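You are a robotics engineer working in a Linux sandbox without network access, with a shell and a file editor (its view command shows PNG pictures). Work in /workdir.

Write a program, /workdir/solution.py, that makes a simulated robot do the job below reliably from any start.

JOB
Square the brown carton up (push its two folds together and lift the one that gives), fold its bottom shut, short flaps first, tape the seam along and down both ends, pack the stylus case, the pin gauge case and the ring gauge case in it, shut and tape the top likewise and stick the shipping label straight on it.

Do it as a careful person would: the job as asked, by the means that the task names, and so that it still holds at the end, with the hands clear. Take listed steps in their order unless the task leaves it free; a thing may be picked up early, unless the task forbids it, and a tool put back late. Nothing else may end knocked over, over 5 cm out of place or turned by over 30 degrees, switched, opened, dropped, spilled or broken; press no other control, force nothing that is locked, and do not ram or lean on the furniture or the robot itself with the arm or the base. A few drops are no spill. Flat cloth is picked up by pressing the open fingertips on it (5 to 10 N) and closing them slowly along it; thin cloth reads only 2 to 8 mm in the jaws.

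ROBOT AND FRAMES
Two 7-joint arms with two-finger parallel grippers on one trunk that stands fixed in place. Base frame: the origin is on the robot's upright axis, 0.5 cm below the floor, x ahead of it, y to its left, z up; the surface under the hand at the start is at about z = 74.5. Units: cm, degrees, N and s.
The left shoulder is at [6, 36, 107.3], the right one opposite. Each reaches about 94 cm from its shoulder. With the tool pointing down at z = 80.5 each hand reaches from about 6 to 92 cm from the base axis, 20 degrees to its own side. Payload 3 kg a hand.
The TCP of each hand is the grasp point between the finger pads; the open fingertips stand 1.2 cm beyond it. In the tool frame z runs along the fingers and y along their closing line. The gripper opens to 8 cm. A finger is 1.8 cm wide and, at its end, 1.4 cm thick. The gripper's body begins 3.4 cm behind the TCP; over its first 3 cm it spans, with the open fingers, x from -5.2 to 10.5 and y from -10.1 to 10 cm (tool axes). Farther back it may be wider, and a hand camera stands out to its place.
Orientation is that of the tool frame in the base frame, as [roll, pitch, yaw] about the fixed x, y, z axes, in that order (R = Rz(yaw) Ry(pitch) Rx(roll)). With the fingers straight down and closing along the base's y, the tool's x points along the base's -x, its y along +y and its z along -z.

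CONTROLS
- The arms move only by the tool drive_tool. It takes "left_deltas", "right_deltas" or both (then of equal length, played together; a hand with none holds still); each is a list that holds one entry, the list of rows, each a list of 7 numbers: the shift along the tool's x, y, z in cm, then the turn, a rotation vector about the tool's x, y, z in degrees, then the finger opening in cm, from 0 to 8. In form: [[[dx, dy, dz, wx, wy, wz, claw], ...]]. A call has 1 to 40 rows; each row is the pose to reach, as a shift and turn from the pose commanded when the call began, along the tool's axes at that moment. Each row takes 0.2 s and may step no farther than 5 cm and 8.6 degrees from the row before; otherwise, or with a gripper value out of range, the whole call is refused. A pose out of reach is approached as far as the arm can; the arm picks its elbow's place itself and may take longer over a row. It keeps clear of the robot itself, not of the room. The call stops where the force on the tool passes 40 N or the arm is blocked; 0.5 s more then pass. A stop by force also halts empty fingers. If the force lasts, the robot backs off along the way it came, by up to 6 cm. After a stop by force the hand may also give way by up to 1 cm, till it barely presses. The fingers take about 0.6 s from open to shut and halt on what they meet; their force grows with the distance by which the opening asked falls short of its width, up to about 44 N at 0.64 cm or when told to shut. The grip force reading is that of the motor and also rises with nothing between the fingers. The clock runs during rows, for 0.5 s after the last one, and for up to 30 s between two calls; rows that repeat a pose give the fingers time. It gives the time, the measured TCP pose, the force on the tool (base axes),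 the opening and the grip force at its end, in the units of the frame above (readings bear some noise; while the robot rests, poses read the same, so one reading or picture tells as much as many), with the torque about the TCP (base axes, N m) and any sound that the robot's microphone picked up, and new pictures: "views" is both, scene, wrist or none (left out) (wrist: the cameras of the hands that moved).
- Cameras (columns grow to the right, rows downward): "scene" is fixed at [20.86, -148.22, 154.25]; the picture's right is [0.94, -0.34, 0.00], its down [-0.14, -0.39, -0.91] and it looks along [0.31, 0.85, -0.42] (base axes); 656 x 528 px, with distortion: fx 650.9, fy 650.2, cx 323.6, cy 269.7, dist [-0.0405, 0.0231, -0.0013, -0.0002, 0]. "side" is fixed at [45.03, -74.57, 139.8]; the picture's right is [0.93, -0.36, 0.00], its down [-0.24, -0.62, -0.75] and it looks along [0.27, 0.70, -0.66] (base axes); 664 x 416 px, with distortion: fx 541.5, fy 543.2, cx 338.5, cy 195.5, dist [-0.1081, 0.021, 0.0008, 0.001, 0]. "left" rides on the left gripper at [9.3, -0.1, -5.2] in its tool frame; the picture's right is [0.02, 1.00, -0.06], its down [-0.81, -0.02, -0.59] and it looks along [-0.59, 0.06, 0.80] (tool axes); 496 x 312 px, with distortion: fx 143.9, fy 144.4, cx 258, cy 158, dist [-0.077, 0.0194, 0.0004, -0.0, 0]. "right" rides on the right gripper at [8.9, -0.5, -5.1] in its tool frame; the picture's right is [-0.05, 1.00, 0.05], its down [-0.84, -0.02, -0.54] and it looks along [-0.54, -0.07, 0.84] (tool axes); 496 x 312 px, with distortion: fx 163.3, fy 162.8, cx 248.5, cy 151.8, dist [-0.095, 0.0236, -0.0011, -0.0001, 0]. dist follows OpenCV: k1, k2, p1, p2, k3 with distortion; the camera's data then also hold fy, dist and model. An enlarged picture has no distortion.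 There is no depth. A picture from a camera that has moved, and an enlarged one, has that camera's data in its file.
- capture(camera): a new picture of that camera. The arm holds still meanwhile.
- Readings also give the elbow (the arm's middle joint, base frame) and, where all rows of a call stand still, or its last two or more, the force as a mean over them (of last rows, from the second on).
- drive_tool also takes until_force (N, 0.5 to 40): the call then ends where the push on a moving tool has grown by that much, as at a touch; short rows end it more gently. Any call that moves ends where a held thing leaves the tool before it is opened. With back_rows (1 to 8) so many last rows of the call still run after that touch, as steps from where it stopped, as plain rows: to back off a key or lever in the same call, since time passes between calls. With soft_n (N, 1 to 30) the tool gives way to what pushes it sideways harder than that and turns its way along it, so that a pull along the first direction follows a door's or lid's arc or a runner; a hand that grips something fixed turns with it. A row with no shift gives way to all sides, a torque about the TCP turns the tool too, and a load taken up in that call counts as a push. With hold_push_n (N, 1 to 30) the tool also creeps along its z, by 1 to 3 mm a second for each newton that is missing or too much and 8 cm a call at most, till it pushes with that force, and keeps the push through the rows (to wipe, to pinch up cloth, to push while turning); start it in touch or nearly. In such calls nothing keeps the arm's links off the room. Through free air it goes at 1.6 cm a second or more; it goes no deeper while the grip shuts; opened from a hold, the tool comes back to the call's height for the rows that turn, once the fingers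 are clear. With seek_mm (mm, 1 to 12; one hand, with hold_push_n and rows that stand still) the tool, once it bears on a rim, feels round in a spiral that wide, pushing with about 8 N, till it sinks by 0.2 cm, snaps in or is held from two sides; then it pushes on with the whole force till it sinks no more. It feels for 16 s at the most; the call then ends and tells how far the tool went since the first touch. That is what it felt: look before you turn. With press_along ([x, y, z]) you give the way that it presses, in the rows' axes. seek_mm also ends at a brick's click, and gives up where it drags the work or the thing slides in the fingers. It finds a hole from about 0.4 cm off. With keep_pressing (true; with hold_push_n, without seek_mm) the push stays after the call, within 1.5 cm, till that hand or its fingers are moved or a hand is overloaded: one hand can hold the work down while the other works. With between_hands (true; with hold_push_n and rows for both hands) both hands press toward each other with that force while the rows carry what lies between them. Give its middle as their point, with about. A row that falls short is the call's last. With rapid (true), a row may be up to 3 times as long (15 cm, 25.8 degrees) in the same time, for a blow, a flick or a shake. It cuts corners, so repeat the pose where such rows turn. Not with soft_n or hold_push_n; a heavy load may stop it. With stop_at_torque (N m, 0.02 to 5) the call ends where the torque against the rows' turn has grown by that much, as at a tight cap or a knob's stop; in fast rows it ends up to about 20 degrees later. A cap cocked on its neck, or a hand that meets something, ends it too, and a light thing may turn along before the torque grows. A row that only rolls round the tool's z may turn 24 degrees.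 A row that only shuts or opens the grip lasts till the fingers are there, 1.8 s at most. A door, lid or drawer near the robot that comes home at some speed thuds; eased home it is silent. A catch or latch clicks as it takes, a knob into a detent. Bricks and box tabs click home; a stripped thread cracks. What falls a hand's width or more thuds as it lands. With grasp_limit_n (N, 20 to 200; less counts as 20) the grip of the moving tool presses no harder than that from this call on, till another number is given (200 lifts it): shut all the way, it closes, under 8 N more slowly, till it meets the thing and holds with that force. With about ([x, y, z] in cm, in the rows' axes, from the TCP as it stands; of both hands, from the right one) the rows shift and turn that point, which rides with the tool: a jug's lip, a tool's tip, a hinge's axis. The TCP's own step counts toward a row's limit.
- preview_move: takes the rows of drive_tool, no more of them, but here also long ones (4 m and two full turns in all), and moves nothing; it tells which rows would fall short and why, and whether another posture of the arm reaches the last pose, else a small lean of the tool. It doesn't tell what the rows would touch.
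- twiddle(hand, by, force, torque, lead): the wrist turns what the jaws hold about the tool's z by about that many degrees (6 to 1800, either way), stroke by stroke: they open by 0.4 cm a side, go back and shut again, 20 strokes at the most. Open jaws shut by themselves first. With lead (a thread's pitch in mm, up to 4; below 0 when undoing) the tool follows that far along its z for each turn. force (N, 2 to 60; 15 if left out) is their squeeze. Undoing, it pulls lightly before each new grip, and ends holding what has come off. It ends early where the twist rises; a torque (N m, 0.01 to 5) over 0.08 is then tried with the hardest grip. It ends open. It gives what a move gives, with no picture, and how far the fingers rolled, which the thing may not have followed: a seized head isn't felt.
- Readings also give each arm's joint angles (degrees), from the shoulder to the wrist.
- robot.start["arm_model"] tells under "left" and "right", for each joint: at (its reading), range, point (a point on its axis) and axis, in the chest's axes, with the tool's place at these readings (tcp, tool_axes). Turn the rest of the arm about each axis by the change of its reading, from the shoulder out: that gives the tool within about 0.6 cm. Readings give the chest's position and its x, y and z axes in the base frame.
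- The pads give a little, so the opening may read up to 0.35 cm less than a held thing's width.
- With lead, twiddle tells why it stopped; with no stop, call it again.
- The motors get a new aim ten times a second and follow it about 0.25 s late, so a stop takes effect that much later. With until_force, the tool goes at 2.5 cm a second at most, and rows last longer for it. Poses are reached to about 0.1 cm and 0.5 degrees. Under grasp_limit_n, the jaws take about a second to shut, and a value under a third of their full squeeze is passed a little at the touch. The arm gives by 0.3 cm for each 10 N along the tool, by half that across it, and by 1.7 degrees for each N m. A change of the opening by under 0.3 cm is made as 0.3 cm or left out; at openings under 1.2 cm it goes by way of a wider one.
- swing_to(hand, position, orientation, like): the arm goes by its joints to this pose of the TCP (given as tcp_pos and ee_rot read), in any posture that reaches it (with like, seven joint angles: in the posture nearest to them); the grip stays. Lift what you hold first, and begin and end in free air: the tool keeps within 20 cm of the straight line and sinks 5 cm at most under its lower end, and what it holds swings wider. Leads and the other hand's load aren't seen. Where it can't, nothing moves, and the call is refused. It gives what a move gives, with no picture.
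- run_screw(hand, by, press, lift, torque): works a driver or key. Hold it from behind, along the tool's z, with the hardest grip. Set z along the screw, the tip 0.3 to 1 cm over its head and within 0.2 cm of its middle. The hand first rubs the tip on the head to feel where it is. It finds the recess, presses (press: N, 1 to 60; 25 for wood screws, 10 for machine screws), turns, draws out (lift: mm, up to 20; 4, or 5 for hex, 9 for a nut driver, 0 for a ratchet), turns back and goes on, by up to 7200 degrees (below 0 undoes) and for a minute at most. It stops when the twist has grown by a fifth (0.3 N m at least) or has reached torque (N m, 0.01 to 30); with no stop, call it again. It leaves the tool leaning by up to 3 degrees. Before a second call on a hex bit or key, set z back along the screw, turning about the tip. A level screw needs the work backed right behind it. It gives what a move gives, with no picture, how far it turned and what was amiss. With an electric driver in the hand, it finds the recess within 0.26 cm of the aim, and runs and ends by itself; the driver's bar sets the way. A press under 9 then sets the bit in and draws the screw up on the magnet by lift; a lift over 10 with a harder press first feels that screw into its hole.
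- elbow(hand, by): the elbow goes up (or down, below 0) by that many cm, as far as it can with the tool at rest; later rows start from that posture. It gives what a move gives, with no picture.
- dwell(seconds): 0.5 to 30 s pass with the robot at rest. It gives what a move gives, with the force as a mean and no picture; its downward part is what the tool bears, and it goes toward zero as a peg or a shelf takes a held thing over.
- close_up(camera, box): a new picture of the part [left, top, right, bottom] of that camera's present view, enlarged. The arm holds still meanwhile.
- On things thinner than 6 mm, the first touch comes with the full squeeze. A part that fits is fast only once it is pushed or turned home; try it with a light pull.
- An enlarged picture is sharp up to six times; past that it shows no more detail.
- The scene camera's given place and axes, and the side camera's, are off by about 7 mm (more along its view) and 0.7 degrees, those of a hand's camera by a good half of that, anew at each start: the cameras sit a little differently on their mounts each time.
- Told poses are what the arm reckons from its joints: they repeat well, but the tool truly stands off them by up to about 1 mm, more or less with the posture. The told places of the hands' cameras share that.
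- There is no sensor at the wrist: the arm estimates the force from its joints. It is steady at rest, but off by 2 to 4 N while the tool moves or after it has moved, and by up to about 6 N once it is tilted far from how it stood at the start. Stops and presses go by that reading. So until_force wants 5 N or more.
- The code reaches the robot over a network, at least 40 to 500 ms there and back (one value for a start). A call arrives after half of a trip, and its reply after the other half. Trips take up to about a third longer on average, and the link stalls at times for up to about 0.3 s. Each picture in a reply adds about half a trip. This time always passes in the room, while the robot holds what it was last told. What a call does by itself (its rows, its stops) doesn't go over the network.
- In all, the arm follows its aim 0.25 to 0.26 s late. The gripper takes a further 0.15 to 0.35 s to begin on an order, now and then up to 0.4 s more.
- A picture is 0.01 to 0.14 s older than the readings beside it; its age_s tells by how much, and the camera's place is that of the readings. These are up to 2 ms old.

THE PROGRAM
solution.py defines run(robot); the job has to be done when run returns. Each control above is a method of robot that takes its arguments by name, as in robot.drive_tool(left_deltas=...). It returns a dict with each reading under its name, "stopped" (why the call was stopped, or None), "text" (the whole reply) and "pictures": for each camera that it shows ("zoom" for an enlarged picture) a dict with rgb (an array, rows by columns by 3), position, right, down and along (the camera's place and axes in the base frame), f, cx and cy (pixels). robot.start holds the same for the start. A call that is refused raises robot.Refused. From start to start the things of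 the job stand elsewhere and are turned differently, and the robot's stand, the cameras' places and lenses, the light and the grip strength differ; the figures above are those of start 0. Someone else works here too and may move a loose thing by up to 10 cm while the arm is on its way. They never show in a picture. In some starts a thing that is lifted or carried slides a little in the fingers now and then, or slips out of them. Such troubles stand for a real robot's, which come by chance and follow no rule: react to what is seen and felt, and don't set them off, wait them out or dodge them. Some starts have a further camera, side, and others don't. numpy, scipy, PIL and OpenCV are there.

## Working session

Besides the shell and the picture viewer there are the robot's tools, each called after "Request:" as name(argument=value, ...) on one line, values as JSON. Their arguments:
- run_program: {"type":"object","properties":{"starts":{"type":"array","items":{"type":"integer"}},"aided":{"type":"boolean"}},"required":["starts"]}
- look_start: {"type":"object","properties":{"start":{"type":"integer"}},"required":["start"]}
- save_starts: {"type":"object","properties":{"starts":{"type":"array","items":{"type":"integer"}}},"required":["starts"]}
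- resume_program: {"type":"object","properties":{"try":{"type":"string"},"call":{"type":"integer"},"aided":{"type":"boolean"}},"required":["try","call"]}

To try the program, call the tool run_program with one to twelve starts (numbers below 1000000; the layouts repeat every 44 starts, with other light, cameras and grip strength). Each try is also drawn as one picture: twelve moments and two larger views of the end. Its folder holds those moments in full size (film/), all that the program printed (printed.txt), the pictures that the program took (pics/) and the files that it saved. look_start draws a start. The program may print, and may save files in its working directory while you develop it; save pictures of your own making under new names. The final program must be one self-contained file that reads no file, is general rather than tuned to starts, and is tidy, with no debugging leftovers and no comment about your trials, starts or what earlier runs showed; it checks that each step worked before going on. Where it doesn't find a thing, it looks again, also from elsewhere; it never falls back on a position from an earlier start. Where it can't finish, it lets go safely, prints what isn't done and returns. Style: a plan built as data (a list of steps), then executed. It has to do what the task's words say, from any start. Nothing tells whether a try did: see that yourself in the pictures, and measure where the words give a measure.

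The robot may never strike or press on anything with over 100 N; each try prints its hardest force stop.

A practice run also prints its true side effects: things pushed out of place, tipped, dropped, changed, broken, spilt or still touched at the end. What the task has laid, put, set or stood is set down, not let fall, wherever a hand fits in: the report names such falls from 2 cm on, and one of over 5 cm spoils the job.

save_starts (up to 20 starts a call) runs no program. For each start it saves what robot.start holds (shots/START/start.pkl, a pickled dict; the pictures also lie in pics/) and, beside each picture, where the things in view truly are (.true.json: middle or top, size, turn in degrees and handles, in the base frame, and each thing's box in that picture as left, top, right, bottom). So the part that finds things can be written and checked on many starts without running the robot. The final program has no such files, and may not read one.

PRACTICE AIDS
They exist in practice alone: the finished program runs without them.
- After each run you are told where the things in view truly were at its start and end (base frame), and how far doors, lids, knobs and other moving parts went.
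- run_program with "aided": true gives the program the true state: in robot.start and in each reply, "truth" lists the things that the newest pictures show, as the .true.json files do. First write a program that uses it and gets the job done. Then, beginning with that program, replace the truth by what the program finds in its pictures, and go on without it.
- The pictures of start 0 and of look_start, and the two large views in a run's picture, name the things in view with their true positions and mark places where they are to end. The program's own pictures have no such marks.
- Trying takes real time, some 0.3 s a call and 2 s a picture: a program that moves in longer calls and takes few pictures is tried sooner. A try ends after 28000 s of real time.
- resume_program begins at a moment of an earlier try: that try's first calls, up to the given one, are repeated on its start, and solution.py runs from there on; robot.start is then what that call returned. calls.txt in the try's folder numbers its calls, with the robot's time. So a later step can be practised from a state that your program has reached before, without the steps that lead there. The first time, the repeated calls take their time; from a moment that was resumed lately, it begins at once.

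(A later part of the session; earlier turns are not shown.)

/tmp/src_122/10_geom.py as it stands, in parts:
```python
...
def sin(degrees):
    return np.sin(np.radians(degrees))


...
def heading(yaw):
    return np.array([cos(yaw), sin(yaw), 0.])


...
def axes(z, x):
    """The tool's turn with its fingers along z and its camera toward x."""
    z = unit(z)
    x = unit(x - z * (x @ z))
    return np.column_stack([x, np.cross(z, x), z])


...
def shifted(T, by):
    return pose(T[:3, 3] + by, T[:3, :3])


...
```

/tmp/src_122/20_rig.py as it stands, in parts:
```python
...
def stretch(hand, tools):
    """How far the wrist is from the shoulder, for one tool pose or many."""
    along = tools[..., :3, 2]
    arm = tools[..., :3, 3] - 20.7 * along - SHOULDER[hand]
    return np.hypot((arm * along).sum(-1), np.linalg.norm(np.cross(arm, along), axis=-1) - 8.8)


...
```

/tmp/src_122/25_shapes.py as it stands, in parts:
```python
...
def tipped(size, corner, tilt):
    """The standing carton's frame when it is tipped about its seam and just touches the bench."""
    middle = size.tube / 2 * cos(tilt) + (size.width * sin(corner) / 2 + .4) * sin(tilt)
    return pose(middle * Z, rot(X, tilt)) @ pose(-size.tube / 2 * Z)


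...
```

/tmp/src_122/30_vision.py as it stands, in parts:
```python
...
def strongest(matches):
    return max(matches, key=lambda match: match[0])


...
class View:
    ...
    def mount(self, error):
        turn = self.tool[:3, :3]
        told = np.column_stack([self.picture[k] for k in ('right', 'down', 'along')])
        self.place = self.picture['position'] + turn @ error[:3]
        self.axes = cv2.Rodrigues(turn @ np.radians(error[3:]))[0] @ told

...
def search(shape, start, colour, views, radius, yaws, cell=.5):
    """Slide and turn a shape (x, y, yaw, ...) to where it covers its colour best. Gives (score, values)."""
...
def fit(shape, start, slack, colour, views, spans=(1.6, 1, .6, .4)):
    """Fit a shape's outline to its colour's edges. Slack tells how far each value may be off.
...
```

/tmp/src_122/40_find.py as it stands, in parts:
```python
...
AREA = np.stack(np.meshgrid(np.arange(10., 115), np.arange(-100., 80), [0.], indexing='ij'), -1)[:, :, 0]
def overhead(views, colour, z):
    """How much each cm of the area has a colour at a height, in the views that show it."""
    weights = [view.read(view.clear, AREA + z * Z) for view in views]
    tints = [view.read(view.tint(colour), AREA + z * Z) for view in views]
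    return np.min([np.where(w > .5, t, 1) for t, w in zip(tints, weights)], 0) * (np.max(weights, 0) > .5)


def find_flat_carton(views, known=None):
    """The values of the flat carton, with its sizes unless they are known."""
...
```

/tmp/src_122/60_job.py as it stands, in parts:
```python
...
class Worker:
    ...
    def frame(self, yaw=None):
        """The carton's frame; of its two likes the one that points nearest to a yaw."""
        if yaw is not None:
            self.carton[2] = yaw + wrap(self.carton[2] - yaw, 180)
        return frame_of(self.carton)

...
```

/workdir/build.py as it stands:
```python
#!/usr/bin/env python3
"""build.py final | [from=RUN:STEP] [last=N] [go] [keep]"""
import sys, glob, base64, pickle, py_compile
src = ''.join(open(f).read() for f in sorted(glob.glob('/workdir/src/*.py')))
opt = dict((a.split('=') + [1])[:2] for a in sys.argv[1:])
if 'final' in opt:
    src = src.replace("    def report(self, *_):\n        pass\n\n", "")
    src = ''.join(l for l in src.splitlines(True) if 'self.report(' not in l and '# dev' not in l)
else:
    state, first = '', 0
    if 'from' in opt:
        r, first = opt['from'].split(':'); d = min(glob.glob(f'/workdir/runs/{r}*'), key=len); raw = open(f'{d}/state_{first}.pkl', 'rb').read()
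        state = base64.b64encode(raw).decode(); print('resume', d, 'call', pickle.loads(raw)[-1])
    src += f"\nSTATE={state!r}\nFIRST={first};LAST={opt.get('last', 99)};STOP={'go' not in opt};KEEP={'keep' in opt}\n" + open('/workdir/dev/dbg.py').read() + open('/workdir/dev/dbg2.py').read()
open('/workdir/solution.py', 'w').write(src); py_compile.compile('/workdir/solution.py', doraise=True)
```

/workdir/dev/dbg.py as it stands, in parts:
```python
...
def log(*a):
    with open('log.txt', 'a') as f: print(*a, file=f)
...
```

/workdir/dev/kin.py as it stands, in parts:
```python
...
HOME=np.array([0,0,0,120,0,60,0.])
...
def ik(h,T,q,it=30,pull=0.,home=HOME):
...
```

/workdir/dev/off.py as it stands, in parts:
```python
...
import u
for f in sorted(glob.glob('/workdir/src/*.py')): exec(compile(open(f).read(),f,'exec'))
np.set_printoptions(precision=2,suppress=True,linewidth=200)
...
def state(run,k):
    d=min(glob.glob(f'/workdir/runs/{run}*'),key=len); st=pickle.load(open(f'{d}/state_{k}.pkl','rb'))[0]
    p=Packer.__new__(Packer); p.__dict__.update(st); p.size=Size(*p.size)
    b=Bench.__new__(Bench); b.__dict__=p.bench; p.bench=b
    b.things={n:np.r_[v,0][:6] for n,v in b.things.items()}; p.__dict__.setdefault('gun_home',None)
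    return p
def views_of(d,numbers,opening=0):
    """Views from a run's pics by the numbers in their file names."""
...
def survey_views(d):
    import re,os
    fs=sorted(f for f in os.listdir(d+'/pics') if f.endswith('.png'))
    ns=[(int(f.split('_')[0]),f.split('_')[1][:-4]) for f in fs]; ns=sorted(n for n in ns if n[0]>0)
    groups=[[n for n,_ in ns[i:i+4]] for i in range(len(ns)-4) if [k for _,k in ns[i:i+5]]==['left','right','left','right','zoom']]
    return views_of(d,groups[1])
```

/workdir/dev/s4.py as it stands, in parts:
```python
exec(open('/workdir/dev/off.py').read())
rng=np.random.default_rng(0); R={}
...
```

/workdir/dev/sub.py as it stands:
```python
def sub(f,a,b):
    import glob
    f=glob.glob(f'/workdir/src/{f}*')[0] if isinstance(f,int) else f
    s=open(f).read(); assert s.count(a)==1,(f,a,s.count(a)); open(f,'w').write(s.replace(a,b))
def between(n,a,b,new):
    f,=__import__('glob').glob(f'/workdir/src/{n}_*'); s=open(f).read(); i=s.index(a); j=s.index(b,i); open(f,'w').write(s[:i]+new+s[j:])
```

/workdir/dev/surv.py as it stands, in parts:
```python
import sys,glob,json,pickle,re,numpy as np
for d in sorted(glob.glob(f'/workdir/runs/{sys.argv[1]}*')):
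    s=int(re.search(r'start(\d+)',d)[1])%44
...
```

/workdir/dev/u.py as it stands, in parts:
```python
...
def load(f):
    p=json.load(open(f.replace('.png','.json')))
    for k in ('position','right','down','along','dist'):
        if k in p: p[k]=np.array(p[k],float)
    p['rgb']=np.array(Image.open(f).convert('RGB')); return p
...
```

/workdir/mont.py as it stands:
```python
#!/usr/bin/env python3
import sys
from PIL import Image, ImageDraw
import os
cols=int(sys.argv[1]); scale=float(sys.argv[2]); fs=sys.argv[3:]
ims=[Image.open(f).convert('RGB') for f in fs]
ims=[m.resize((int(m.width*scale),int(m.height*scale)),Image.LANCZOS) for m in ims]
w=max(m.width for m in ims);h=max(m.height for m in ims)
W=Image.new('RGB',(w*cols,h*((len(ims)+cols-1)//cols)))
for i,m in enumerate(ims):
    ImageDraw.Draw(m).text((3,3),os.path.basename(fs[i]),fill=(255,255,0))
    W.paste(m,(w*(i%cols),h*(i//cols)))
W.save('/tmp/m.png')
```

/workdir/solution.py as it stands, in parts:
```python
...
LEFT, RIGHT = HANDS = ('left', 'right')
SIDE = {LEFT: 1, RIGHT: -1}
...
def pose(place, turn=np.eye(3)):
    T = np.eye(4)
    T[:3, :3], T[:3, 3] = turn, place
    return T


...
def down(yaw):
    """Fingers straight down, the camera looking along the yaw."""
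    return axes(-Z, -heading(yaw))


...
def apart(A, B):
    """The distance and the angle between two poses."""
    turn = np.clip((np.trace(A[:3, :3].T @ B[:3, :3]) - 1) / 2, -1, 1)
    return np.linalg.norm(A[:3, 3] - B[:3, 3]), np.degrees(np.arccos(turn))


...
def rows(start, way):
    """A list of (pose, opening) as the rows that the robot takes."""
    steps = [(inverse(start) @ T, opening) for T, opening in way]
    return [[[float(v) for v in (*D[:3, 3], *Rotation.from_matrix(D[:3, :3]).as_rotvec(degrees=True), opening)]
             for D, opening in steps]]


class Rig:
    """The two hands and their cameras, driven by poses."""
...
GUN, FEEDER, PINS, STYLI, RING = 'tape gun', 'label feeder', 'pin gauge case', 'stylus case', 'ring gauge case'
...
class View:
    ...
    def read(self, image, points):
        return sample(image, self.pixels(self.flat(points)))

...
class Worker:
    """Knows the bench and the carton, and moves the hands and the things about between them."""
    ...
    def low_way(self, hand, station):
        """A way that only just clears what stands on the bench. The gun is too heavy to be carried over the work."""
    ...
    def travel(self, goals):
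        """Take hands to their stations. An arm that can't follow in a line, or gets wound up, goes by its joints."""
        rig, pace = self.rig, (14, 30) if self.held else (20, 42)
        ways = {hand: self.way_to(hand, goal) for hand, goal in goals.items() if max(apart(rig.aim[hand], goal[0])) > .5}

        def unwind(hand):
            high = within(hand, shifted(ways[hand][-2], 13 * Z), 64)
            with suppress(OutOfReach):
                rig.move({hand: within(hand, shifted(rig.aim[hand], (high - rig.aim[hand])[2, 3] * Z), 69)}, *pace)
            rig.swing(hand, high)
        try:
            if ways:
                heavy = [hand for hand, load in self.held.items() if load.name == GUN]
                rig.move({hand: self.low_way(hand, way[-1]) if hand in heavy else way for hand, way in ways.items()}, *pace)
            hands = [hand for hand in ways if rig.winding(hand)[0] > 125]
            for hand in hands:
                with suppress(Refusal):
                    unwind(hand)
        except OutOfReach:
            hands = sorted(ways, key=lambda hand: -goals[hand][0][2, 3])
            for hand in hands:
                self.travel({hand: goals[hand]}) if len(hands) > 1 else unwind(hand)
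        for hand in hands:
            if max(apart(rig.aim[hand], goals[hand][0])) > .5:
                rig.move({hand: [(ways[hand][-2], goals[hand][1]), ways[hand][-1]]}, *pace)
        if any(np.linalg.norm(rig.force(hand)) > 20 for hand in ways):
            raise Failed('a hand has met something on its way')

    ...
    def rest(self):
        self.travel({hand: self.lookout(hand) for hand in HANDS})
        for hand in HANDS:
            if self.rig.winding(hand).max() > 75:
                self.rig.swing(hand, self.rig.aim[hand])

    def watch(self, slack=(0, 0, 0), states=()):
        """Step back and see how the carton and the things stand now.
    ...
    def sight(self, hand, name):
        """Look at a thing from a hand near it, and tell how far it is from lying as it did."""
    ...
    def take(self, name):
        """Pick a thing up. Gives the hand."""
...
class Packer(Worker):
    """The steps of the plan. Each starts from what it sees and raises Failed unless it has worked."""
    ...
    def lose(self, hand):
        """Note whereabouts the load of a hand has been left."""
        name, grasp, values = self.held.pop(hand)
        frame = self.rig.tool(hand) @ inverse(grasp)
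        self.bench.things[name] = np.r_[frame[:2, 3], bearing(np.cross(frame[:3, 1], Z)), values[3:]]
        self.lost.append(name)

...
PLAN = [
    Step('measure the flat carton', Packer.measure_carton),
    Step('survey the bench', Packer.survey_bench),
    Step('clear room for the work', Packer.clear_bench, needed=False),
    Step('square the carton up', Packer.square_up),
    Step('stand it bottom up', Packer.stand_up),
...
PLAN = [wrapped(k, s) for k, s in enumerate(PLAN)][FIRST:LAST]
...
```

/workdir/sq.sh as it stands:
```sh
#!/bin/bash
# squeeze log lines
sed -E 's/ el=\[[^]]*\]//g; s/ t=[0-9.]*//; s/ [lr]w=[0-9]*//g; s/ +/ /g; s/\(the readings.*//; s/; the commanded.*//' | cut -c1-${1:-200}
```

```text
truly, at the start (base frame, cm): stylus case middle [51.7, -2.2, 76.1], turned -75.0 degrees; brown carton inside top [63.8, -14.6, 82.5], turned -148.0 degrees; pin gauge case middle [68.0, 7.1, 76.3], turned -37.0 degrees; ring gauge case middle [77.4, 5.8, 76.4], turned -1.0 degrees; shipping label middle [72.4, 17.9, 82.3], turned -79.0 degrees; brown carton back wall middle [53.8, -26.4, 75.8], turned to 178.0 degrees (shut 90.0, open 0.0); brown carton right wall middle [51.6, -27.8, 75.2], turned to 2.0 degrees (shut 90.0, open 0.0); brown carton right bottom flap middle [47.0, -20.5, 75.2], turned to -0.0 degrees (shut 90.0, open 0.0); brown carton back bottom flap middle [49.0, -18.8, 75.8], turned to 0.0 degrees (shut 90.0, open 0.0); brown carton right top flap middle [56.3, -35.1, 75.2], turned to -0.0 degrees (shut 90.0, open 0.0); brown carton back top flap middle [58.6, -34.1, 75.8], turned to 0.0 degrees (shut 90.0, open 0.0); label feeder middle [74.9, 18.4, 78.5], turned -79.0 degrees; brown carton left bottom flap middle [63.8, -9.9, 75.6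], turned to 0.0 degrees (shut 90.0, open 0.0); yellow lead plug middle [65.3, 37.4, 75.4], turned -175.0 degrees; brown carton front bottom flap middle [61.4, -10.9, 74.9], turned to 0.0 degrees (shut 90.0, open 0.0); brown carton left wall middle [68.4, -17.2, 75.6], turned to 2.0 degrees (shut 90.0, open 0.0)
truly, at the end (base frame, cm): brown carton middle [60.8, -21.7, 87.5], turned 5.0 degrees; stylus case middle [52.1, 40.1, 76.1], turned 15.0 degrees; brown carton inside top [60.1, -14.2, 92.2], turned 5.0 degrees; pin gauge case middle [41.9, 51.9, 76.3], turned -7.0 degrees; ring gauge case middle [36.2, 40.0, 76.4], turned 89.0 degrees; shipping label middle [72.4, 17.9, 82.3], turned -79.0 degrees; red tape gun middle [78.2, -54.7, 89.6], turned 10.0 degrees; brown carton front top flap middle [60.8, -21.7, 78.4], turned to 0.1 degrees (shut 90.0, open 0.0); brown carton front bottom flap middle [60.5, -19.0, 95.4], turned to 45.6 degrees (shut 90.0, open 0.0); carton leaflet middle [95.3, -20.3, 88.0], turned -85.0 degrees; brown carton right wall middle [70.2, -13.3, 87.5], turned to 89.5 degrees (shut 90.0, open 0.0)
truly, parts that move: brown carton back wall turns from 90 (shut) to 0 (open) degrees: 178 at the start, 45.6 to 178 on the way, 90.5 at the end; brown carton right wall turns from 90 (shut) to 0 (open) degrees: 2 at the start, 2 to 134.4 on the way, 89.5 at the end; brown carton right bottom flap turns from 90 (shut) to 0 (open) degrees: -0 at the start, -4.3 to 106.3 on the way, 87 at the end; brown carton back bottom flap turns from 90 (shut) to 0 (open) degrees: 0 at the start, -0.6 to 85.3 on the way, 47.9 at the end; brown carton right top flap turns from 90 (shut) to 0 (open) degrees: -0 at the start, -0 to -0 on the way, -0 at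 the end; brown carton back top flap turns from 90 (shut) to 0 (open) degrees: 0 at the start, -1.9 to 3.3 on the way, 1.9 at the end; brown carton left bottom flap turns from 90 (shut) to 0 (open) degrees: 0 at the start, 0 to 108.5 on the way, 86.8 at the end; brown carton front bottom flap turns from 90 (shut) to 0 (open) degrees: 0 at the start, -1.4 to 87.3 on the way, 45.6 at the end
Could not tape the bottom: too many indices for array: array is 1-dimensional, but 2 were indexed.
Could not step back: too many indices for array: array is 1-dimensional, but 2 were indexed.
Could not step back: too many indices for array: array is 1-dimensional, but 2 were indexed.
Could not step back: too many indices for array: array is 1-dimensional, but 2 were indexed.
Not done: tape the bottom; put the tape gun back; turn the carton over; spread the top flaps; pack the stylus case; pack the pin gauge case; pack the ring gauge case; raise the top flaps; fold the short top flaps; fold the long top flaps; tape the top; put the tape gun back; peel the label off the feeder; stick the label on; press the label down; take the hands clear.

start 61: the program ran to its end; ended at 405 s after 213 calls; force stops 0; side effects: parcel gun is still touched; picture: runs/122_start61/film.png
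truly, at the start (base frame, cm): brown carton middle [68.4, -15.3, 74.1], turned -76.0 degrees; stylus case middle [80.5, 3.4, 75.2], turned -82.0 degrees; brown carton inside top [64.5, -16.3, 81.8], turned -76.0 degrees; pin gauge case middle [62.0, -1.5, 75.3], turned 166.0 degrees; ring gauge case middle [61.7, 11.4, 75.4], turned 7.0 degrees; shipping label middle [88.2, 16.2, 81.5], turned -72.0 degrees; brown carton back bottom flap middle [63.7, -31.9, 75.0], turned to 0.0 degrees (shut 90.0, open 0.0); brown carton front bottom flap middle [60.2, -17.3, 74.1], turned to 0.0 degrees (shut 90.0, open 0.0); brown carton left bottom flap middle [60.0, -15.1, 74.8], turned to 0.0 degrees (shut 90.0, open 0.0); brown carton right bottom flap middle [64.7, -34.0, 74.4], turned to -0.0 degrees (shut 90.0, open 0.0); brown carton back wall middle [71.9, -29.9, 75.0], turned to 178.0 degrees (shut 90.0, open 0.0); brown carton left wall middle [67.8, -13.1, 74.8], turned to 2.0 degrees (shut 90.0, open 0.0); brown carton right wall middle [72.5, -32.1, 74.4], turned to 2.0 degrees (shut 90.0, open 0.0); label feeder middle [90.6, 17.0, 77.7], turned -72.0 degrees; brown carton back top flap middle [80.1, -27.9, 75.0], turned to 0.0 degrees (shut 90.0, open 0.0); brown carton left top flap middle [75.6, -11.2, 74.8], turned to 0.0 degrees (shut 90.0, open 0.0)
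truly, at the end (base frame, cm): brown carton middle [58.6, -2.2, 86.1], turned -168.0 degrees; stylus case middle [66.3, 34.0, 75.2], turned 5.0 degrees; brown carton inside top [60.2, -9.7, 90.2], turned -168.0 degrees; pin gauge case middle [40.2, 49.9, 75.3], turned 165.0 degrees; ring gauge case middle [52.2, 40.0, 75.4], turned 7.0 degrees; shipping label middle [88.2, 16.2, 81.5], turned -72.0 degrees; red tape gun middle [78.4, -54.2, 88.8], turned 30.0 degrees; brown carton back wall middle [61.8, -17.2, 86.1], turned to 90.4 degrees (shut 90.0, open 0.0); teal t-shirt middle [77.4, -99.8, 76.9], its own corners (two of the hem, then the upper outer ends) [[69.4, -99.0, 74.1], [76.8, -102.7, 74.4], [77.7, -108.4, 74.1], [70.5, -91.9, 74.1]], the middle of its top edge [87.5, -100.5, 74.8], 18% lying open; brown carton back top flap middle [61.8, -17.2, 77.7], turned to -0.2 degrees (shut 90.0, open 0.0)
truly, parts that move: brown carton back bottom flap turns from 90 (shut) to 0 (open) degrees: 0 at the start, 0 to 89.4 on the way, 47.4 at the end; brown carton front bottom flap turns from 90 (shut) to 0 (open) degrees: 0 at the start, -0.2 to 86.9 on the way, 48.9 at the end; brown carton left bottom flap turns from 90 (shut) to 0 (open) degrees: 0 at the start, 0 to 108.8 on the way, 87.1 at the end; brown carton right bottom flap turns from 90 (shut) to 0 (open) degrees: -0 at the start, -4.3 to 109.2 on the way, 87 at the end; brown carton back wall turns from 90 (shut) to 0 (open) degrees: 178 at the start, 45 to 178 on the way, 90.4 at the end; brown carton left wall turns from 90 (shut) to 0 (open) degrees: 2 at the start, 2 to 135 on the way, 89.6 at the end; brown carton right wall turns from 90 (shut) to 0 (open) degrees: 2 at the start, 2 to 135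 on the way, 89.6 at the end; brown carton back top flap turns from 90 (shut) to 0 (open) degrees: 0 at the start, -0.2 to 1.8 on the way, -0.2 at the end
Could not tape the bottom: too many indices for array: array is 1-dimensional, but 2 were indexed.
Could not step back: too many indices for array: array is 1-dimensional, but 2 were indexed.
Could not step back: too many indices for array: array is 1-dimensional, but 2 were indexed.
Could not step back: too many indices for array: array is 1-dimensional, but 2 were indexed.
Not done: tape the bottom; put the tape gun back; turn the carton over; spread the top flaps; pack the stylus case; pack the pin gauge case; pack the ring gauge case; raise the top flaps; fold the short top flaps; fold the long top flaps; tape the top; put the tape gun back; peel the label off the feeder; stick the label on; press the label down; take the hands clear.

start 64: the program ran to its end; ended at 364 s after 159 calls; force stops 1, the hardest at 41 N; side effects: parcel gun is still touched; picture: runs/122_start64/film.png
truly, at the start (base frame, cm): brown carton middle [64.9, -5.0, 74.4], turned -82.0 degrees; stylus case middle [73.6, 11.6, 75.5], turned 71.0 degrees; brown carton inside top [60.4, -5.7, 82.3], turned -82.0 degrees; pin gauge case middle [47.7, 11.7, 75.7], turned -126.0 degrees; ring gauge case middle [53.5, 25.3, 75.8], turned 10.0 degrees; shipping label middle [68.1, 29.2, 81.7], turned -62.0 degrees; brown carton back wall middle [67.1, -20.3, 75.3], turned to 178.0 degrees (shut 90.0, open 0.0); brown carton right wall middle [67.3, -22.3, 74.7], turned to 2.0 degrees (shut 90.0, open 0.0); brown carton back top flap middle [76.0, -19.0, 75.3], turned to 0.0 degrees (shut 90.0, open 0.0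); brown carton back bottom flap middle [58.1, -21.5, 75.3], turned to 0.0 degrees (shut 90.0, open 0.0); brown carton right top flap middle [75.9, -21.1, 74.7], turned to -0.0 degrees (shut 90.0, open 0.0); brown carton right bottom flap middle [58.8, -23.5, 74.7], turned to -0.0 degrees (shut 90.0, open 0.0); brown carton left wall middle [64.6, -3.0, 75.0], turned to 2.0 degrees (shut 90.0, open 0.0); brown carton front top flap middle [73.9, -3.8, 74.4], turned to 0.0 degrees (shut 90.0, open 0.0); brown carton left top flap middle [73.2, -1.8, 75.0], turned to 0.0 degrees (shut 90.0, open 0.0); brown carton front bottom flap middle [56.0, -6.3, 74.4], turned to 0.0 degrees (shut 90.0, open 0.0)
truly, at the end (base frame, cm): brown carton middle [58.7, -2.5, 87.1], turned -168.0 degrees; stylus case middle [48.1, 55.9, 75.5], turned 161.0 degrees; brown carton inside top [60.3, -10.2, 91.7], turned -168.0 degrees; pin gauge case middle [50.1, 39.9, 75.7], turned -37.0 degrees; ring gauge case middle [53.5, 25.3, 75.8], turned 10.0 degrees; shipping label middle [68.1, 29.2, 81.7], turned -62.0 degrees; red tape gun middle [76.9, -42.6, 89.1], turned -15.0 degrees; brown carton back wall middle [61.9, -17.9, 87.1], turned to 90.5 degrees (shut 90.0, open 0.0); brown carton back top flap middle [61.9, -17.9, 78.1], turned to 0.2 degrees (shut 90.0, open 0.0); brown carton back bottom flap middle [61.3, -15.2, 95.1], turned to 44.4 degrees (shut 90.0, open 0.0); brown carton left bottom flap middle [66.1, -8.9, 92.0], turned to 87.4 degrees (shut 90.0, open 0.0); brown carton left wall middle [70.0, -8.1, 87.1], turned to 89.5 degrees (shut 90.0, open 0.0); brown carton right bottom flap middle [54.4, -11.5, 92.1], turned to 86.9 degrees (shut 90.0, open 0.0); brown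 carton left top flap middle [70.0, -8.1, 78.5], turned to 0.0 degrees (shut 90.0, open 0.0); brown carton right wall middle [50.6, -12.3, 87.1], turned to 89.5 degrees (shut 90.0, open 0.0); brown carton right top flap middle [50.6, -12.3, 78.5], turned to -0.0 degrees (shut 90.0, open 0.0)
truly, parts that move: brown carton back wall turns from 90 (shut) to 0 (open) degrees: 178 at the start, 45 to 178 on the way, 90.5 at the end; brown carton right wall turns from 90 (shut) to 0 (open) degrees: 2 at the start, 2 to 135 on the way, 89.5 at the end; brown carton back top flap turns from 90 (shut) to 0 (open) degrees: 0 at the start, 0 to 2 on the way, 0.2 at the end; brown carton back bottom flap turns from 90 (shut) to 0 (open) degrees: 0 at the start, -0.4 to 86.1 on the way, 44.4 at the end; brown carton right top flap turns from 90 (shut) to 0 (open) degrees: -0 at the start, -0 to -0 on the way, -0 at the end; brown carton right bottom flap turns from 90 (shut) to 0 (open) degrees: -0 at the start, -4 to 109.6 on the way, 86.9 at the end; brown carton left wall turns from 90 (shut) to 0 (open) degrees: 2 at the start, 2 to 135 on the way, 89.5 at the end; brown carton front top flap turns from 90 (shut) to 0 (open) degrees: 0 at the start, -1.8 to 2.3 on the way, 1.9 at the end
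Could not tape the bottom: too many indices for array: array is 1-dimensional, but 2 were indexed.
Could not step back: too many indices for array: array is 1-dimensional, but 2 were indexed.
Could not step back: too many indices for array: array is 1-dimensional, but 2 were indexed.
Could not step back: too many indices for array: array is 1-dimensional, but 2 were indexed.
Not done: tape the bottom; put the tape gun back; turn the carton over; spread the top flaps; pack the stylus case; pack the pin gauge case; pack the ring gauge case; raise the top flaps; fold the short top flaps; fold the long top flaps; tape the top; put the tape gun back; peel the label off the feeder; stick the label on; press the label down; take the hands clear.

start 63: the program ran to its end; ended at 383 s after 202 calls; force stops 0; side effects: parcel gun is still touched; picture: runs/122_start63/film.png
truly, at the start (base frame, cm): brown carton middle [53.3, -7.8, 74.9], turned -88.0 degrees; stylus case middle [73.3, 2.0, 76.0], turned -79.0 degrees; brown carton inside top [49.2, -7.9, 82.4], turned -88.0 degrees; pin gauge case middle [52.0, 21.4, 76.2], turned -42.0 degrees; ring gauge case middle [49.8, 10.9, 76.3], turned 65.0 degrees; shipping label middle [76.7, 23.8, 82.2], turned -106.0 degrees; brown carton back wall middle [53.8, -22.4, 75.8], turned to 178.0 degrees (shut 90.0, open 0.0); brown carton back top flap middle [62.3, -22.1, 75.8], turned to 0.0 degrees (shut 90.0, open 0.0); brown carton right wall middle [53.9, -24.0, 75.2], turned to 2.0 degrees (shut 90.0, open 0.0); brown carton back bottom flap middle [45.4, -22.8, 75.8], turned to 0.0 degrees (shut 90.0, open 0.0); brown carton right bottom flap middle [45.9, -24.3, 75.2], turned to -0.0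 degrees (shut 90.0, open 0.0); brown carton left wall middle [53.2, -6.2, 75.6], turned to 2.0 degrees (shut 90.0, open 0.0); red tape gun middle [69.4, -38.8, 77.6], turned -20.0 degrees; brown carton front top flap middle [61.7, -7.5, 74.9], turned to 0.0 degrees (shut 90.0, open 0.0); brown carton left top flap middle [61.3, -5.9, 75.6], turned to 0.0 degrees (shut 90.0, open 0.0); label feeder middle [79.2, 23.1, 78.5], turned -106.0 degrees
truly, at the end (base frame, cm): brown carton middle [52.2, 9.5, 86.9], turned -162.0 degrees; stylus case middle [52.2, -63.9, 76.0], turned -168.0 degrees; brown carton inside top [54.6, 2.4, 91.0], turned -162.0 degrees; pin gauge case middle [51.9, 40.1, 76.2], turned -12.0 degrees; ring gauge case middle [65.8, 38.3, 76.3], turned 159.0 degrees; shipping label middle [76.7, 23.8, 82.2], turned -106.0 degrees; red tape gun middle [69.1, -38.7, 89.6], turned -20.0 degrees; brown carton back wall middle [56.8, -4.8, 86.9], turned to 90.6 degrees (shut 90.0, open 0.0); brown carton back top flap middle [56.8, -4.8, 78.4], turned to 0.2 degrees (shut 90.0, open 0.0); brown carton back bottom flap middle [56.0, -2.3, 94.2], turned to 46.4 degrees (shut 90.0, open 0.0); brown carton right bottom flap middle [49.5, 0.7, 91.4], turned to 87.0 degrees (shut 90.0, open 0.0); brown carton right wall middle [45.9, -0.5, 86.9], turned to 89.4 degrees (shut 90.0, open 0.0); carton leaflet middle [94.5, -7.5, 88.0], turned -81.0 degrees; brown carton left bottom flap middle [59.6, 4.0, 91.4], turned to 87.2 degrees (shut 90.0, open 0.0); brown carton right top flap middle [45.9, -0.5, 78.8], turned to -0.0 degrees (shut 90.0, open 0.0); brown carton left wall middle [63.1, 5.2, 86.9], turned to 89.4 degrees (shut 90.0, open 0.0)
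truly, parts that move: brown carton back wall turns from 90 (shut) to 0 (open) degrees: 178 at the start, 45 to 178 on the way, 90.6 at the end; brown carton back top flap turns from 90 (shut) to 0 (open) degrees: 0 at the start, -0.5 to 1.2 on the way, 0.2 at the end; brown carton right wall turns from 90 (shut) to 0 (open) degrees: 2 at the start, 2 to 135 on the way, 89.4 at the end; brown carton back bottom flap turns from 90 (shut) to 0 (open) degrees: 0 at the start, 0 to 88.6 on the way, 46.4 at the end; brown carton right bottom flap turns from 90 (shut) to 0 (open) degrees: -0 at the start, -3.3 to 107.6 on the way, 87 at the end; brown carton left wall turns from 90 (shut) to 0 (open) degrees: 2 at the start, 2 to 135 on the way, 89.4 at the end; brown carton front top flap turns from 90 (shut) to 0 (open) degrees: 0 at the start, -1 to 1.2 on the way, 1.1 at the end; brown carton left top flap turns from 90 (shut) to 0 (open) degrees: 0 at the start, 0 to 0 on the way, 0 at the end
Could not tape the bottom: too many indices for array: array is 1-dimensional, but 2 were indexed.
Could not step back: too many indices for array: array is 1-dimensional, but 2 were indexed.
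Could not step back: too many indices for array: array is 1-dimensional, but 2 were indexed.
Could not step back: too many indices for array: array is 1-dimensional, but 2 were indexed.
Not done: tape the bottom; put the tape gun back; turn the carton over; spread the top flaps; pack the stylus case; pack the pin gauge case; pack the ring gauge case; raise the top flaps; fold the short top flaps; fold the long top flaps; tape the top; put the tape gun back; peel the label off the feeder; stick the label on; press the label down; take the hands clear.

start 44: the program ran to its end; ended at 504 s after 278 calls; force stops 0; side effects: none; picture: runs/122_start44/film.png
truly, at the start (base frame, cm): brown carton middle [69.4, -16.6, 74.6], turned -71.0 degrees; stylus case middle [83.3, -0.6, 75.8], turned 105.0 degrees; brown carton inside top [65.4, -18.0, 81.5], turned -71.0 degrees; pin gauge case middle [67.5, -1.1, 76.1], turned 20.0 degrees; ring gauge case middle [55.2, 7.1, 76.2], turned 108.0 degrees; shipping label middle [76.4, 17.5, 82.0], turned -68.0 degrees; yellow lead plug middle [59.7, 33.8, 75.2], turned 175.0 degrees; label feeder middle [78.8, 18.5, 78.2], turned -68.0 degrees; brown carton back bottom flap middle [66.0, -32.0, 75.5], turned to 0.0 degrees (shut 90.0, open 0.0); brown carton front bottom flap middle [61.6, -19.3, 74.6], turned to 0.0 degrees (shut 90.0, open 0.0); brown carton left bottom flap middle [60.8, -15.8, 75.3], turned to 0.0 degrees (shut 90.0, open 0.0); brown carton right bottom flap middle [67.6, -35.2, 74.9], turned to -0.0 degrees (shut 90.0, open 0.0); black lead plug middle [64.8, 47.8, 75.2], turned -168.0 degrees; green lead plug middle [53.8, 50.4, 75.2], turned -168.0 degrees; brown carton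 back wall middle [73.8, -29.2, 75.5], turned to 178.0 degrees (shut 90.0, open 0.0); brown carton left wall middle [68.2, -13.2, 75.3], turned to 2.0 degrees (shut 90.0, open 0.0)
truly, at the end (base frame, cm): brown carton middle [50.2, 8.6, 86.1], turned -162.0 degrees; stylus case middle [55.8, -64.0, 75.8], turned 15.0 degrees; pin gauge case middle [37.9, 49.6, 76.1], turned -11.0 degrees; ring gauge case middle [50.0, 40.0, 76.2], turned 168.0 degrees; shipping label middle [76.4, 17.5, 82.0], turned -68.0 degrees; red tape gun middle [80.6, -57.3, 77.4], turned 24.0 degrees
truly, parts that move: brown carton back bottom flap turns from 90 (shut) to 0 (open) degrees: 0 at the start, 0 to 87.1 on the way, 45.3 at the end; brown carton front bottom flap turns from 90 (shut) to 0 (open) degrees: 0 at the start, -1.3 to 85.7 on the way, 47.7 at the end; brown carton left bottom flap turns from 90 (shut) to 0 (open) degrees: 0 at the start, 0 to 104 on the way, 86.7 at the end; brown carton right bottom flap turns from 90 (shut) to 0 (open) degrees: -0 at the start, -4.1 to 109.9 on the way, 86.5 at the end; brown carton back wall turns from 90 (shut) to 0 (open) degrees: 178 at the start, 45 to 178 on the way, 90.5 at the end; brown carton left wall turns from 90 (shut) to 0 (open) degrees: 2 at the start, 2 to 135 on the way, 89.5 at the end; brown carton back top flap turns from 90 (shut) to 0 (open) degrees: 0 at the start, -0.5 to 3.6 on the way, 0.2 at the end; brown carton front top flap turns from 90 (shut) to 0 (open) degrees: 0 at the start, -3.5 to 2.2 on the way, 1.8 at the end
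Could not measure the flat carton: the pictures of the carton disagree.
Could not clear room for the work: stopped in row 1 (left hand): the held thing left the tool; the commanded pose is now the measured one.
Could not tape the bottom: too many indices for array: array is 1-dimensional, but 2 were indexed.
Could not step back: too many indices for array: array is 1-dimensional, but 2 were indexed.
Could not step back: too many indices for array: array is 1-dimensional, but 2 were indexed.
Could not step back: stopped in row 5 (right hand): the held thing left the tool; the commanded pose is now the measured one.
Not done: tape the bottom; put the tape gun back; turn the carton over; spread the top flaps; pack the stylus case; pack the pin gauge case; pack the ring gauge case; raise the top flaps; fold the short top flaps; fold the long top flaps; tape the top; put the tape gun back; peel the label off the feeder; stick the label on; press the label down; take the hands clear.
```

```bash
cd /workdir && python3 - <<'E'
exec(open('dev/sub.py').read())
sub(60,"self.low_way(hand, way[-1])","self.low_way(hand, goals[hand])")
E
cat > dev/dry.py <<'E'
"""Runs the plan's code from step 2 on without a robot and without its checks, to catch plain errors. usage: dry.py RUN"""
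import sys,glob,re,pickle,traceback,time
src=''.join(open(f).read() for f in sorted(glob.glob('/workdir/src/*.py')))
off=open('/workdir/dev/off.py').read().replace("for f in sorted(glob.glob('/workdir/src/*.py')): exec(compile(open(f).read(),f,'exec'))","")
exec(compile(re.sub(r'raise Failed\(.*','pass',src),'/workdir/solution.py','exec')); exec(off)
rng=np.random.default_rng(0); d=min(glob.glob(f'/workdir/runs/{sys.argv[1]}*'),key=len); V=dict(zip(HANDS,survey_views(d)))
class Fake(Rig):
    def __init__(s): s.aim={h:pose([50,25*SIDE[h],110],down(0)) for h in HANDS}; s.claw=dict.fromkeys(HANDS,8); s.heard=''
    def tool(s,h): return s.aim[h]
    def force(s,h): return rng.normal(0,6,3)
    def opening(s,h): return max(s.claw[h],2.2)
    def winding(s,h): return rng.uniform(0,140,3)
    def call(s,*a,**k): return {}
    def press(s,h,way,*a): return .3*way
    def clasp(s,h,w,**k): Rig.clasp(s,h,w,**k); return w
    def sounds(s): return 'rip'
    def swing(s,h,T): s.aim[h]=T
    def look(s,h,at=None): return V[h]
    def drive(s,paths,options):
        for h,p in paths.items():
            rows(s.aim[h],p); Ts=[s.aim[h]]+[T for T,_ in p]
            assert all(apart(a,b)[0]<5 and apart(a,b)[1]<8.6 for a,b in zip(Ts,Ts[1:])) and all(0<=o<=8 for _,o in p)
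            s.aim[h],s.claw[h]=p[-1]
        return False
p=state(sys.argv[1],2); p.rig=Fake(); p.watch(); p.sight(LEFT,PINS)
p=state(sys.argv[1],2); p.rig=Fake()
Worker.watch=lambda s,*a:s.rest(); Worker.sight=lambda *a:0; Worker.seek=lambda *a:True; Packer.find_label=lambda s,v,r:v
def guard(what,f,*a):
    t=time.time()
    try: f(*a)
    except Exception: print(what,traceback.format_exc()[-700:])
    if time.time()-t>4: print(what,round(time.time()-t),'s')
for k,step in list(enumerate(PLAN))[2:]:
    guard(step.what,step.action,p,*step.arguments)
    if k==8:
        for face in (1,2,3):
            p.take(GUN); p.lose(RIGHT); guard('recover',p.recover); p.bench.things[GUN][5]=face; guard(f'face {face}',p.take,GUN); guard('recover',p.recover)
print('dry run done')
E
./build.py go; python3 dev/dry.py 122_start38
awk '/== 3/{f=1} f' runs/122_start59/log.txt | grep -A14 'spot\|== 4' | ./sq.sh 260 | awk '/spot/{print} /== 4/{f++} f>0&&f<2' | head -20; for s in 80 44; do grep -m3 -B1 'carton [0-9]' runs/122_start$s/log.txt | ./sq.sh 200; done
```

```text
dry run done
 spot 1.96 60.00 -18.00 -92.00 
 spot 0.46 60.63 -18.55 -99.86 
== 4 stand it bottom up (call 126)
#127 r:[ 46.4 -25.2 83.4] e=0.63 F=[ 3 2 -0] g=3.5 q=[-63 -66 111 160 164 48 -60] right hand out of reach, approached as far as the arm can: row 18 (row 18: joint 5 at its end (1 is at the shoulder); short by 0.7 cm and 0.0 degrees)
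#128 r:[ 47 -25.1 83 ] e=3.74 F=[ 2 1 -0] g=3.5 q=[-64 -67 111 159 164 48 -60] right hand out of reach, approached as far as the arm can: row 1 (row 1: joint 5 at its end (1 is at the shoulder); short by 0.5 cm and 0.0 degrees)
!! OutOfReach('a pose is out of reach') ['stand_up:1796', 'move:229', 'follow:237', 'drive:2180']
#132 l:[ 43.2 12.2 113.8] e=0.08 F=[-1 -2 1] g=3.0 r:[ 47 -25.1 83.1] e=0.01 F=[ 2 1 -1] g=3.5 q=[-64 -67 111 159 164 48 -60] 
#133 l:[ 42.5 12.7 118.6] e=0.08 F=[-1 -0 0] g=3.0 r:[ 44.8 -25.8 86.9] e=0.05 F=[ 4 2 -3] g=3.5 
#134 l:[ 43 12.3 113.8] e=0.12 F=[ 2 -0 1] g=0.0 r:[ 42.9 -43.6 113.9] e=0.12 F=[-1 0 -2] g=0.0 
 carton 0.65 60.93 -15.61 -98.57 73.80 54.20 0.00 0.00 
#21 l:[ 57.2 -5 102.4] e=0.01 F=[-0 -0 -2] g=8.0 
 carton 0.63 68.06 -13.01 -98.51 74.27 34.28 23.05 15.59 
--
#48 l:[ 57.2 -6.5 102.9] e=0.12 F=[-2 -0 -2] g=8.0 
 carton 0.95 67.80 -15.08 -98.54 74.41 30.13 23.06 12.67 
--
#99 l:[ 49.8 12.9 114.4] e=0.03 F=[1 1 1] g=0.0 
 carton 0.89 67.77 -15.06 -98.39 74.41 30.13 23.06 12.67 
#21 l:[ 58.5 -8.8 101 ] e=0.11 F=[-1 -0 -0] g=8.0 
 carton 0.70 73.78 -22.14 -70.41 74.47 34.01 27.77 13.35 
--
#48 l:[ 57.1 -9.6 102.7] e=0.14 F=[-1 -1 -1] g=8.0 
 carton 0.97 71.74 -22.87 -70.42 74.47 34.10 23.31 13.40 
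--
#109 l:[ 53.8 5.2 114.5] e=0.04 F=[-3 0 -2] g=0.0 r:[ 53.8 -50.8 114.4] e=0.08 F=[ 0 -1 1] g=0.0 
 carton 0.83 71.53 -23.06 -70.53 74.47 34.10 23.31 13.40 
```

```bash
cd /workdir && ./mont.py 3 0.8 runs/122_start80/pics/00[1-4]_*.png runs/122_start44/pics/00[1-2]_*.png; ls runs/122_start80/pics | head -12 | xargs; for d in runs/12[0-2]_*; do grep -A3 '== 4' $d/log.txt | head -4 | grep -o 'q=\[[^]]*\]\|swing.*' | xargs echo ${d:5} $(grep -B1 -m1 '== 4' $d/log.txt | head -1 | awk '{print $3,$4,$5,$7}'); done | ./sq.sh 150
```

```text
000_left.json 000_left.png 000_right.json 000_right.png 000_scene.json 000_scene.png 000_side.json 000_side.png 002_left.json 002_left.png 003_right.json 003_right.png
120_start13 62.15 -8.49 -91.29 56.86 q=[-72 -38 106 157 161 45 -88] q=[-81 -43 115 150 163 46 -87] q=[-81 -43 115 150 163 46 -87]
120_start14 57.62 -3.95 -78.50 65.78 q=[ -2 3 26 152 164 25 -141] q=[ 36 11 -11 146 164 28 -137] q=[ 36 11 -11 147 163 29 -136]
120_start15 62.46 -16.11 -95.40 53.25 q=[ 30 17 -20 150 159 44 -121]
120_start16 59.56 -6.45 -85.77 66.43
120_start17 62.51 -13.87 -93.02 64.65
120_start18 61.95 -16.77 -96.88 54.63 q=[ -15 2 22 160 159 38 -128] q=[ -14 11 21 154 162 38 -134] q=[ -14 11 21 154 162 38 -134]
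120_start19 55.58 0.35 -84.90 67.41
120_start20 63.33 -10.21 -109.40 64.53
120_start22 60.00 -9.51 -91.76 71.04 q=[-69 -37 106 152 164 28 -98] q=[-78 -44 115 146 164 31 -94] q=[-78 -44 115 146 164 31 -94]
120_start24 62.15 -13.89 -91.38 65.44
121_start27 62.06 -16.92 -92.34 66.59
121_start28 56.04 -5.91 -87.53 67.07 q=[-58 -65 112 153 161 42 -64] q=[-58 -65 112 153 161 42 -64]
121_start29 60.15 -9.04 -87.16 66.04
121_start30 56.16 -1.65 -80.85 66.49
121_start31 51.50 -0.99 -74.57 57.19 q=[-73 -42 116 153 160 50 -95] q=[-73 -41 116 153 160 50 -95]
121_start32 62.21 -18.59 -92.13 65.91 q=[ 9 4 -2 155 160 30 -138] q=[ 10 12 -2 149 162 32 -140] q=[ 10 12 -2 149 162 32 -139]
121_start33 55.75 -0.03 -86.44 65.24
121_start34 52.63 -18.98 -62.61 54.29
121_start35 57.65 -3.66 -86.19 66.84
121_start36 67.99 -11.41 -97.85 67.90
122_start37 60.41 -8.44 -110.08 65.59
122_start38 51.46 2.05 -85.75 64.67 q=[-39 -59 109 156 164 31 -62] q=[-46 -67 114 151 164 34 -56] q=[-46 -67 114 151 164 34 -56]
122_start39 60.94 -15.84 -88.40 55.63
122_start44 62.34 -16.23 -88.43 65.86 q=[ -18 16 24 145 161 29 -148] q=[ -18 16 24 145 161 29 -148]
122_start59 60.92 -15.66 -98.80 53.60 q=[-63 -66 111 160 164 48 -60] q=[-64 -67 111 159 164 48 -60]
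122_start61 62.08 -13.98 -91.93 65.46 q=[ -89 -14 108 155 161 32 -120] q=[ -98 -26 120 150 160 37 -111] q=[ -98 -26 120 150 160 37 -111]
122_start62 53.89 2.28 -79.99 65.50 q=[-53 -32 101 156 164 32 -98] q=[-64 -40 112 150 164 35 -93] q=[-64 -40 112 150 164 35 -93]
122_start63 55.49 -0.41 -85.90 65.52 q=[-51 -44 104 154 164 30 -83] q=[-60 -49 112 148 164 33 -80] q=[-60 -49 111 149 164 33 -80]
122_start64 63.31 -10.73 -109.40 66.51
122_start80 68.17 -11.23 -98.07 66.49
```

View /tmp/m.png

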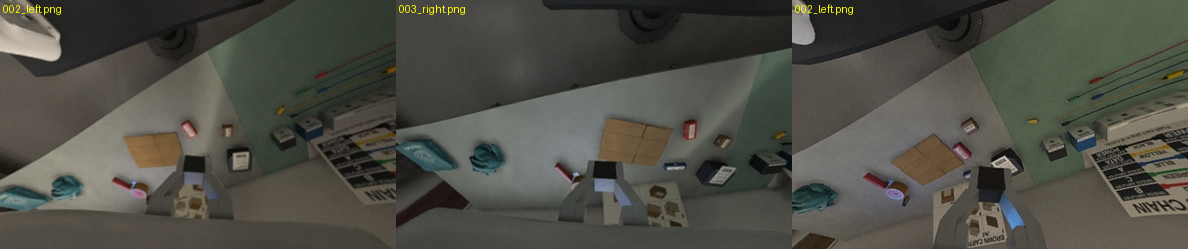

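```bash
cd /workdir && cat > /tmp/a.py <<'E'
exec(open('/workdir/dev/off.py').read())
import os,re
from kin import ik,HOME,margin
def pinch(size,corner,tilt,side):
    across=heading(max(corner,62))
    return tipped(size,corner,tilt)@pose(side*(size.length/2+.2/sin(corner))*X+(size.width/2-5.2)*heading(corner)+(size.tube-1.1)*Z,axes(-Z-across,-across))
out=[]
for d in sorted(glob.glob('runs/12[0-2]_*')):
    p=state(d[5:],4); F=p.frame(); c=p.carton[4]; L=open(d+'/log.txt').read().split('== 4')[1].splitlines()[:4]
    r=[]
    for side in (1,-1):
        A=F@pinch(p.size,c,90,side)@pose(-4*Z); B=shifted(F@pinch(p.size,66,0,side),3.5*Z)
        q,e=ik(RIGHT,A,[20,10,0,130,0,10,0],80,.1); r+=[round(stretch(RIGHT,A),1),round(stretch(RIGHT,B),1),round(e,1),q[[3,4,5]].round().astype(int),'|']
    out.append((r[0],d[5:],'flip' if 'q=' in ''.join(L) else '-',*r))
for o in sorted(out,key=lambda o:o[0]): print(*o[1:])
E
python3 /tmp/a.py | ./sq.sh 150
cat > /tmp/b.py <<'E'
exec(open('/workdir/dev/off.py').read())
def multi(views):
    values = np.array([0, 0, 0, 74.5, 33.5, 24.5, 14.3])
    card = ndimage.uniform_filter(overhead(views, 'card', values[3]), 17)
    x,y = AREA[np.unravel_index(card.argmax(), card.shape)][:2]
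    _, values = strongest(search(flat_carton, np.array([x,y,0,74.5,*sizes,14.3]), 'card', views, 9, range(-90, 90, 6), cell=1) for sizes in product((30.5,33,35.5),(22.5,25)))
    return fit(flat_carton, values, [3,3,10,1.5,2,2,0], 'card', views, (2, 1.6, 1, .6))[1]
for d in sorted(glob.glob('runs/12[0-2]_*')+glob.glob('runs/117_*')):
    v=views_of(d,[2,3]); 
    for w in v: w.mount(np.zeros(6))
    true=pickle.load(open(d+'/state_1.pkl','rb'))[0]['carton']; t=time.time()
    b=multi(v); t=time.time()-t; a=find_flat_carton(v)
    print(d[9:],*[round(abs(x-true)[[0,1,3,4,5]].max(),1) for x in (a,b)],end='; ')
print(t)
E
python3 /tmp/b.py
```

```text
120_start18 flip 24.6 64.0 22.0 [174 -9 -33] | 33.1 68.2 12.2 [153 24 -33] |
122_start37 - 25.1 56.8 11.5 [164 40 -33] | 42.1 67.0 0.0 [132 42 -11] |
121_start33 - 25.2 64.0 17.5 [171 13 -33] | 35.9 69.6 6.1 [142 44 -33] |
122_start38 flip 25.2 59.6 21.2 [172 17 -33] | 36.6 66.3 6.3 [140 46 -33] |
121_start28 flip 25.3 61.2 21.1 [173 5 -33] | 34.3 66.1 8.3 [148 35 -33] |
121_start32 flip 25.5 65.5 17.6 [170 -15 -33] | 31.9 68.0 12.9 [156 17 -33] |
121_start35 - 25.5 64.8 17.2 [171 6 -33] | 34.9 69.5 6.9 [146 38 -33] |
121_start34 - 25.6 64.3 0.0 [157 99 47] | 18.8 60.1 11.0 [174 -26 -33] |
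122_start62 flip 25.6 64.9 19.0 [171 4 -33] | 35.7 70.1 7.4 [144 37 -33] |
122_start64 - 25.7 60.4 12.1 [164 36 -33] | 41.6 69.5 0.0 [126 71 -17] |
121_start27 - 25.8 65.0 17.7 [170 -10 -33] | 32.4 67.8 11.2 [154 21 -33] |
122_start63 flip 25.9 63.3 18.4 [170 12 -33] | 35.9 68.7 6.7 [143 41 -33] |
120_start14 flip 26.0 67.6 15.7 [169 -11 -33] | 32.4 70.1 11.1 [155 20 -33] |
120_start20 - 26.0 60.4 13.1 [164 33 -33] | 41.6 69.6 2.1 [122 73 -33] |
122_start61 flip 26.0 65.5 18.8 [170 -8 -33] | 33.9 69.2 10.3 [151 24 -33] |
120_start16 - 26.2 66.1 17.3 [170 -3 -33] | 34.6 70.1 8.4 [148 30 -33] |
120_start17 - 26.2 65.6 19.0 [170 -7 -33] | 34.4 69.6 9.9 [150 25 -33] |
120_start19 - 26.2 63.9 16.7 [168 13 -33] | 36.4 69.3 5.7 [141 44 -33] |
121_start31 flip 26.3 62.0 21.8 [171 -11 -33] | 32.8 65.1 17.0 [156 16 -33] |
122_start39 - 26.3 64.9 17.2 [168 -19 -33] | 33.1 67.5 16.8 [156 12 -33] |
120_start24 - 26.5 65.7 19.4 [170 -8 -33] | 33.8 69.1 11.3 [152 22 -33] |
121_start30 - 26.8 64.8 19.4 [169 -3 -33] | 35.8 69.4 8.7 [146 30 -33] |
122_start44 flip 26.8 66.2 15.8 [167 -17 -33] | 33.4 68.5 12.6 [154 16 -33] |
121_start29 - 26.9 65.3 19.6 [169 -4 -33] | 34.2 68.8 10.8 [150 24 -33] |
122_start59 flip 27.3 60.5 25.6 [172 -1 -33] | 35.6 65.7 11.5 [148 25 -33] |
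120_start22 flip 27.7 62.5 18.2 [167 9 -33] | 36.5 67.3 5.9 [142 38 -33] |
120_start13 flip 28.1 66.4 21.2 [168 -1 -33] | 36.0 70.8 10.8 [147 24 -33] |
120_start15 flip 28.5 63.2 22.6 [168 -8 -33] | 35.9 67.3 13.4 [149 18 -33] |
121_start36 - 32.6 68.3 13.6 [156 9 -33] | 42.0 73.6 3.2 [131 39 -33] |
122_start80 - 32.9 68.4 14.1 [156 8 -33] | 42.2 73.8 3.6 [131 37 -33] |
start1 1.0 1.0; start10 1.0 1.0; start11 1.2 1.3; start12 0.6 0.4; start3 0.9 0.8; start4 0.9 0.8; start5 0.7 0.8; start6 0.5 0.5; start8 1.3 1.0; start9 0.9 1.0; start13 1.8 1.3; start14 0.9 1.0; start15 1.8 1.8; start16 1.3 1.3; start17 0.7 0.8; start18 1.2 1.1; start19 0.6 0.6; start20 1.1 1.2; start22 0.8 0.8; start24 0.9 0.8; start27 1.5 1.4; start28 1.1 1.0; start29 0.9 0.5; start30 1.6 1.3; start31 1.2 1.2; start32 0.5 0.5; start33 1.2 1.2; start34 1.0 0.8; start35 1.1 1.1; start36 1.9 1.8; start37 0.5 0.4; start38 2.3 2.3; start39 1.0 1.1; start44 1.6 1.6; start59 0.5 0.5; start61 0.8 0.9; start62 0.7 0.8; start63 0.7 0.7; start64 0.7 0.7; start80 4.6 0.9; 0.5721845626831055
```

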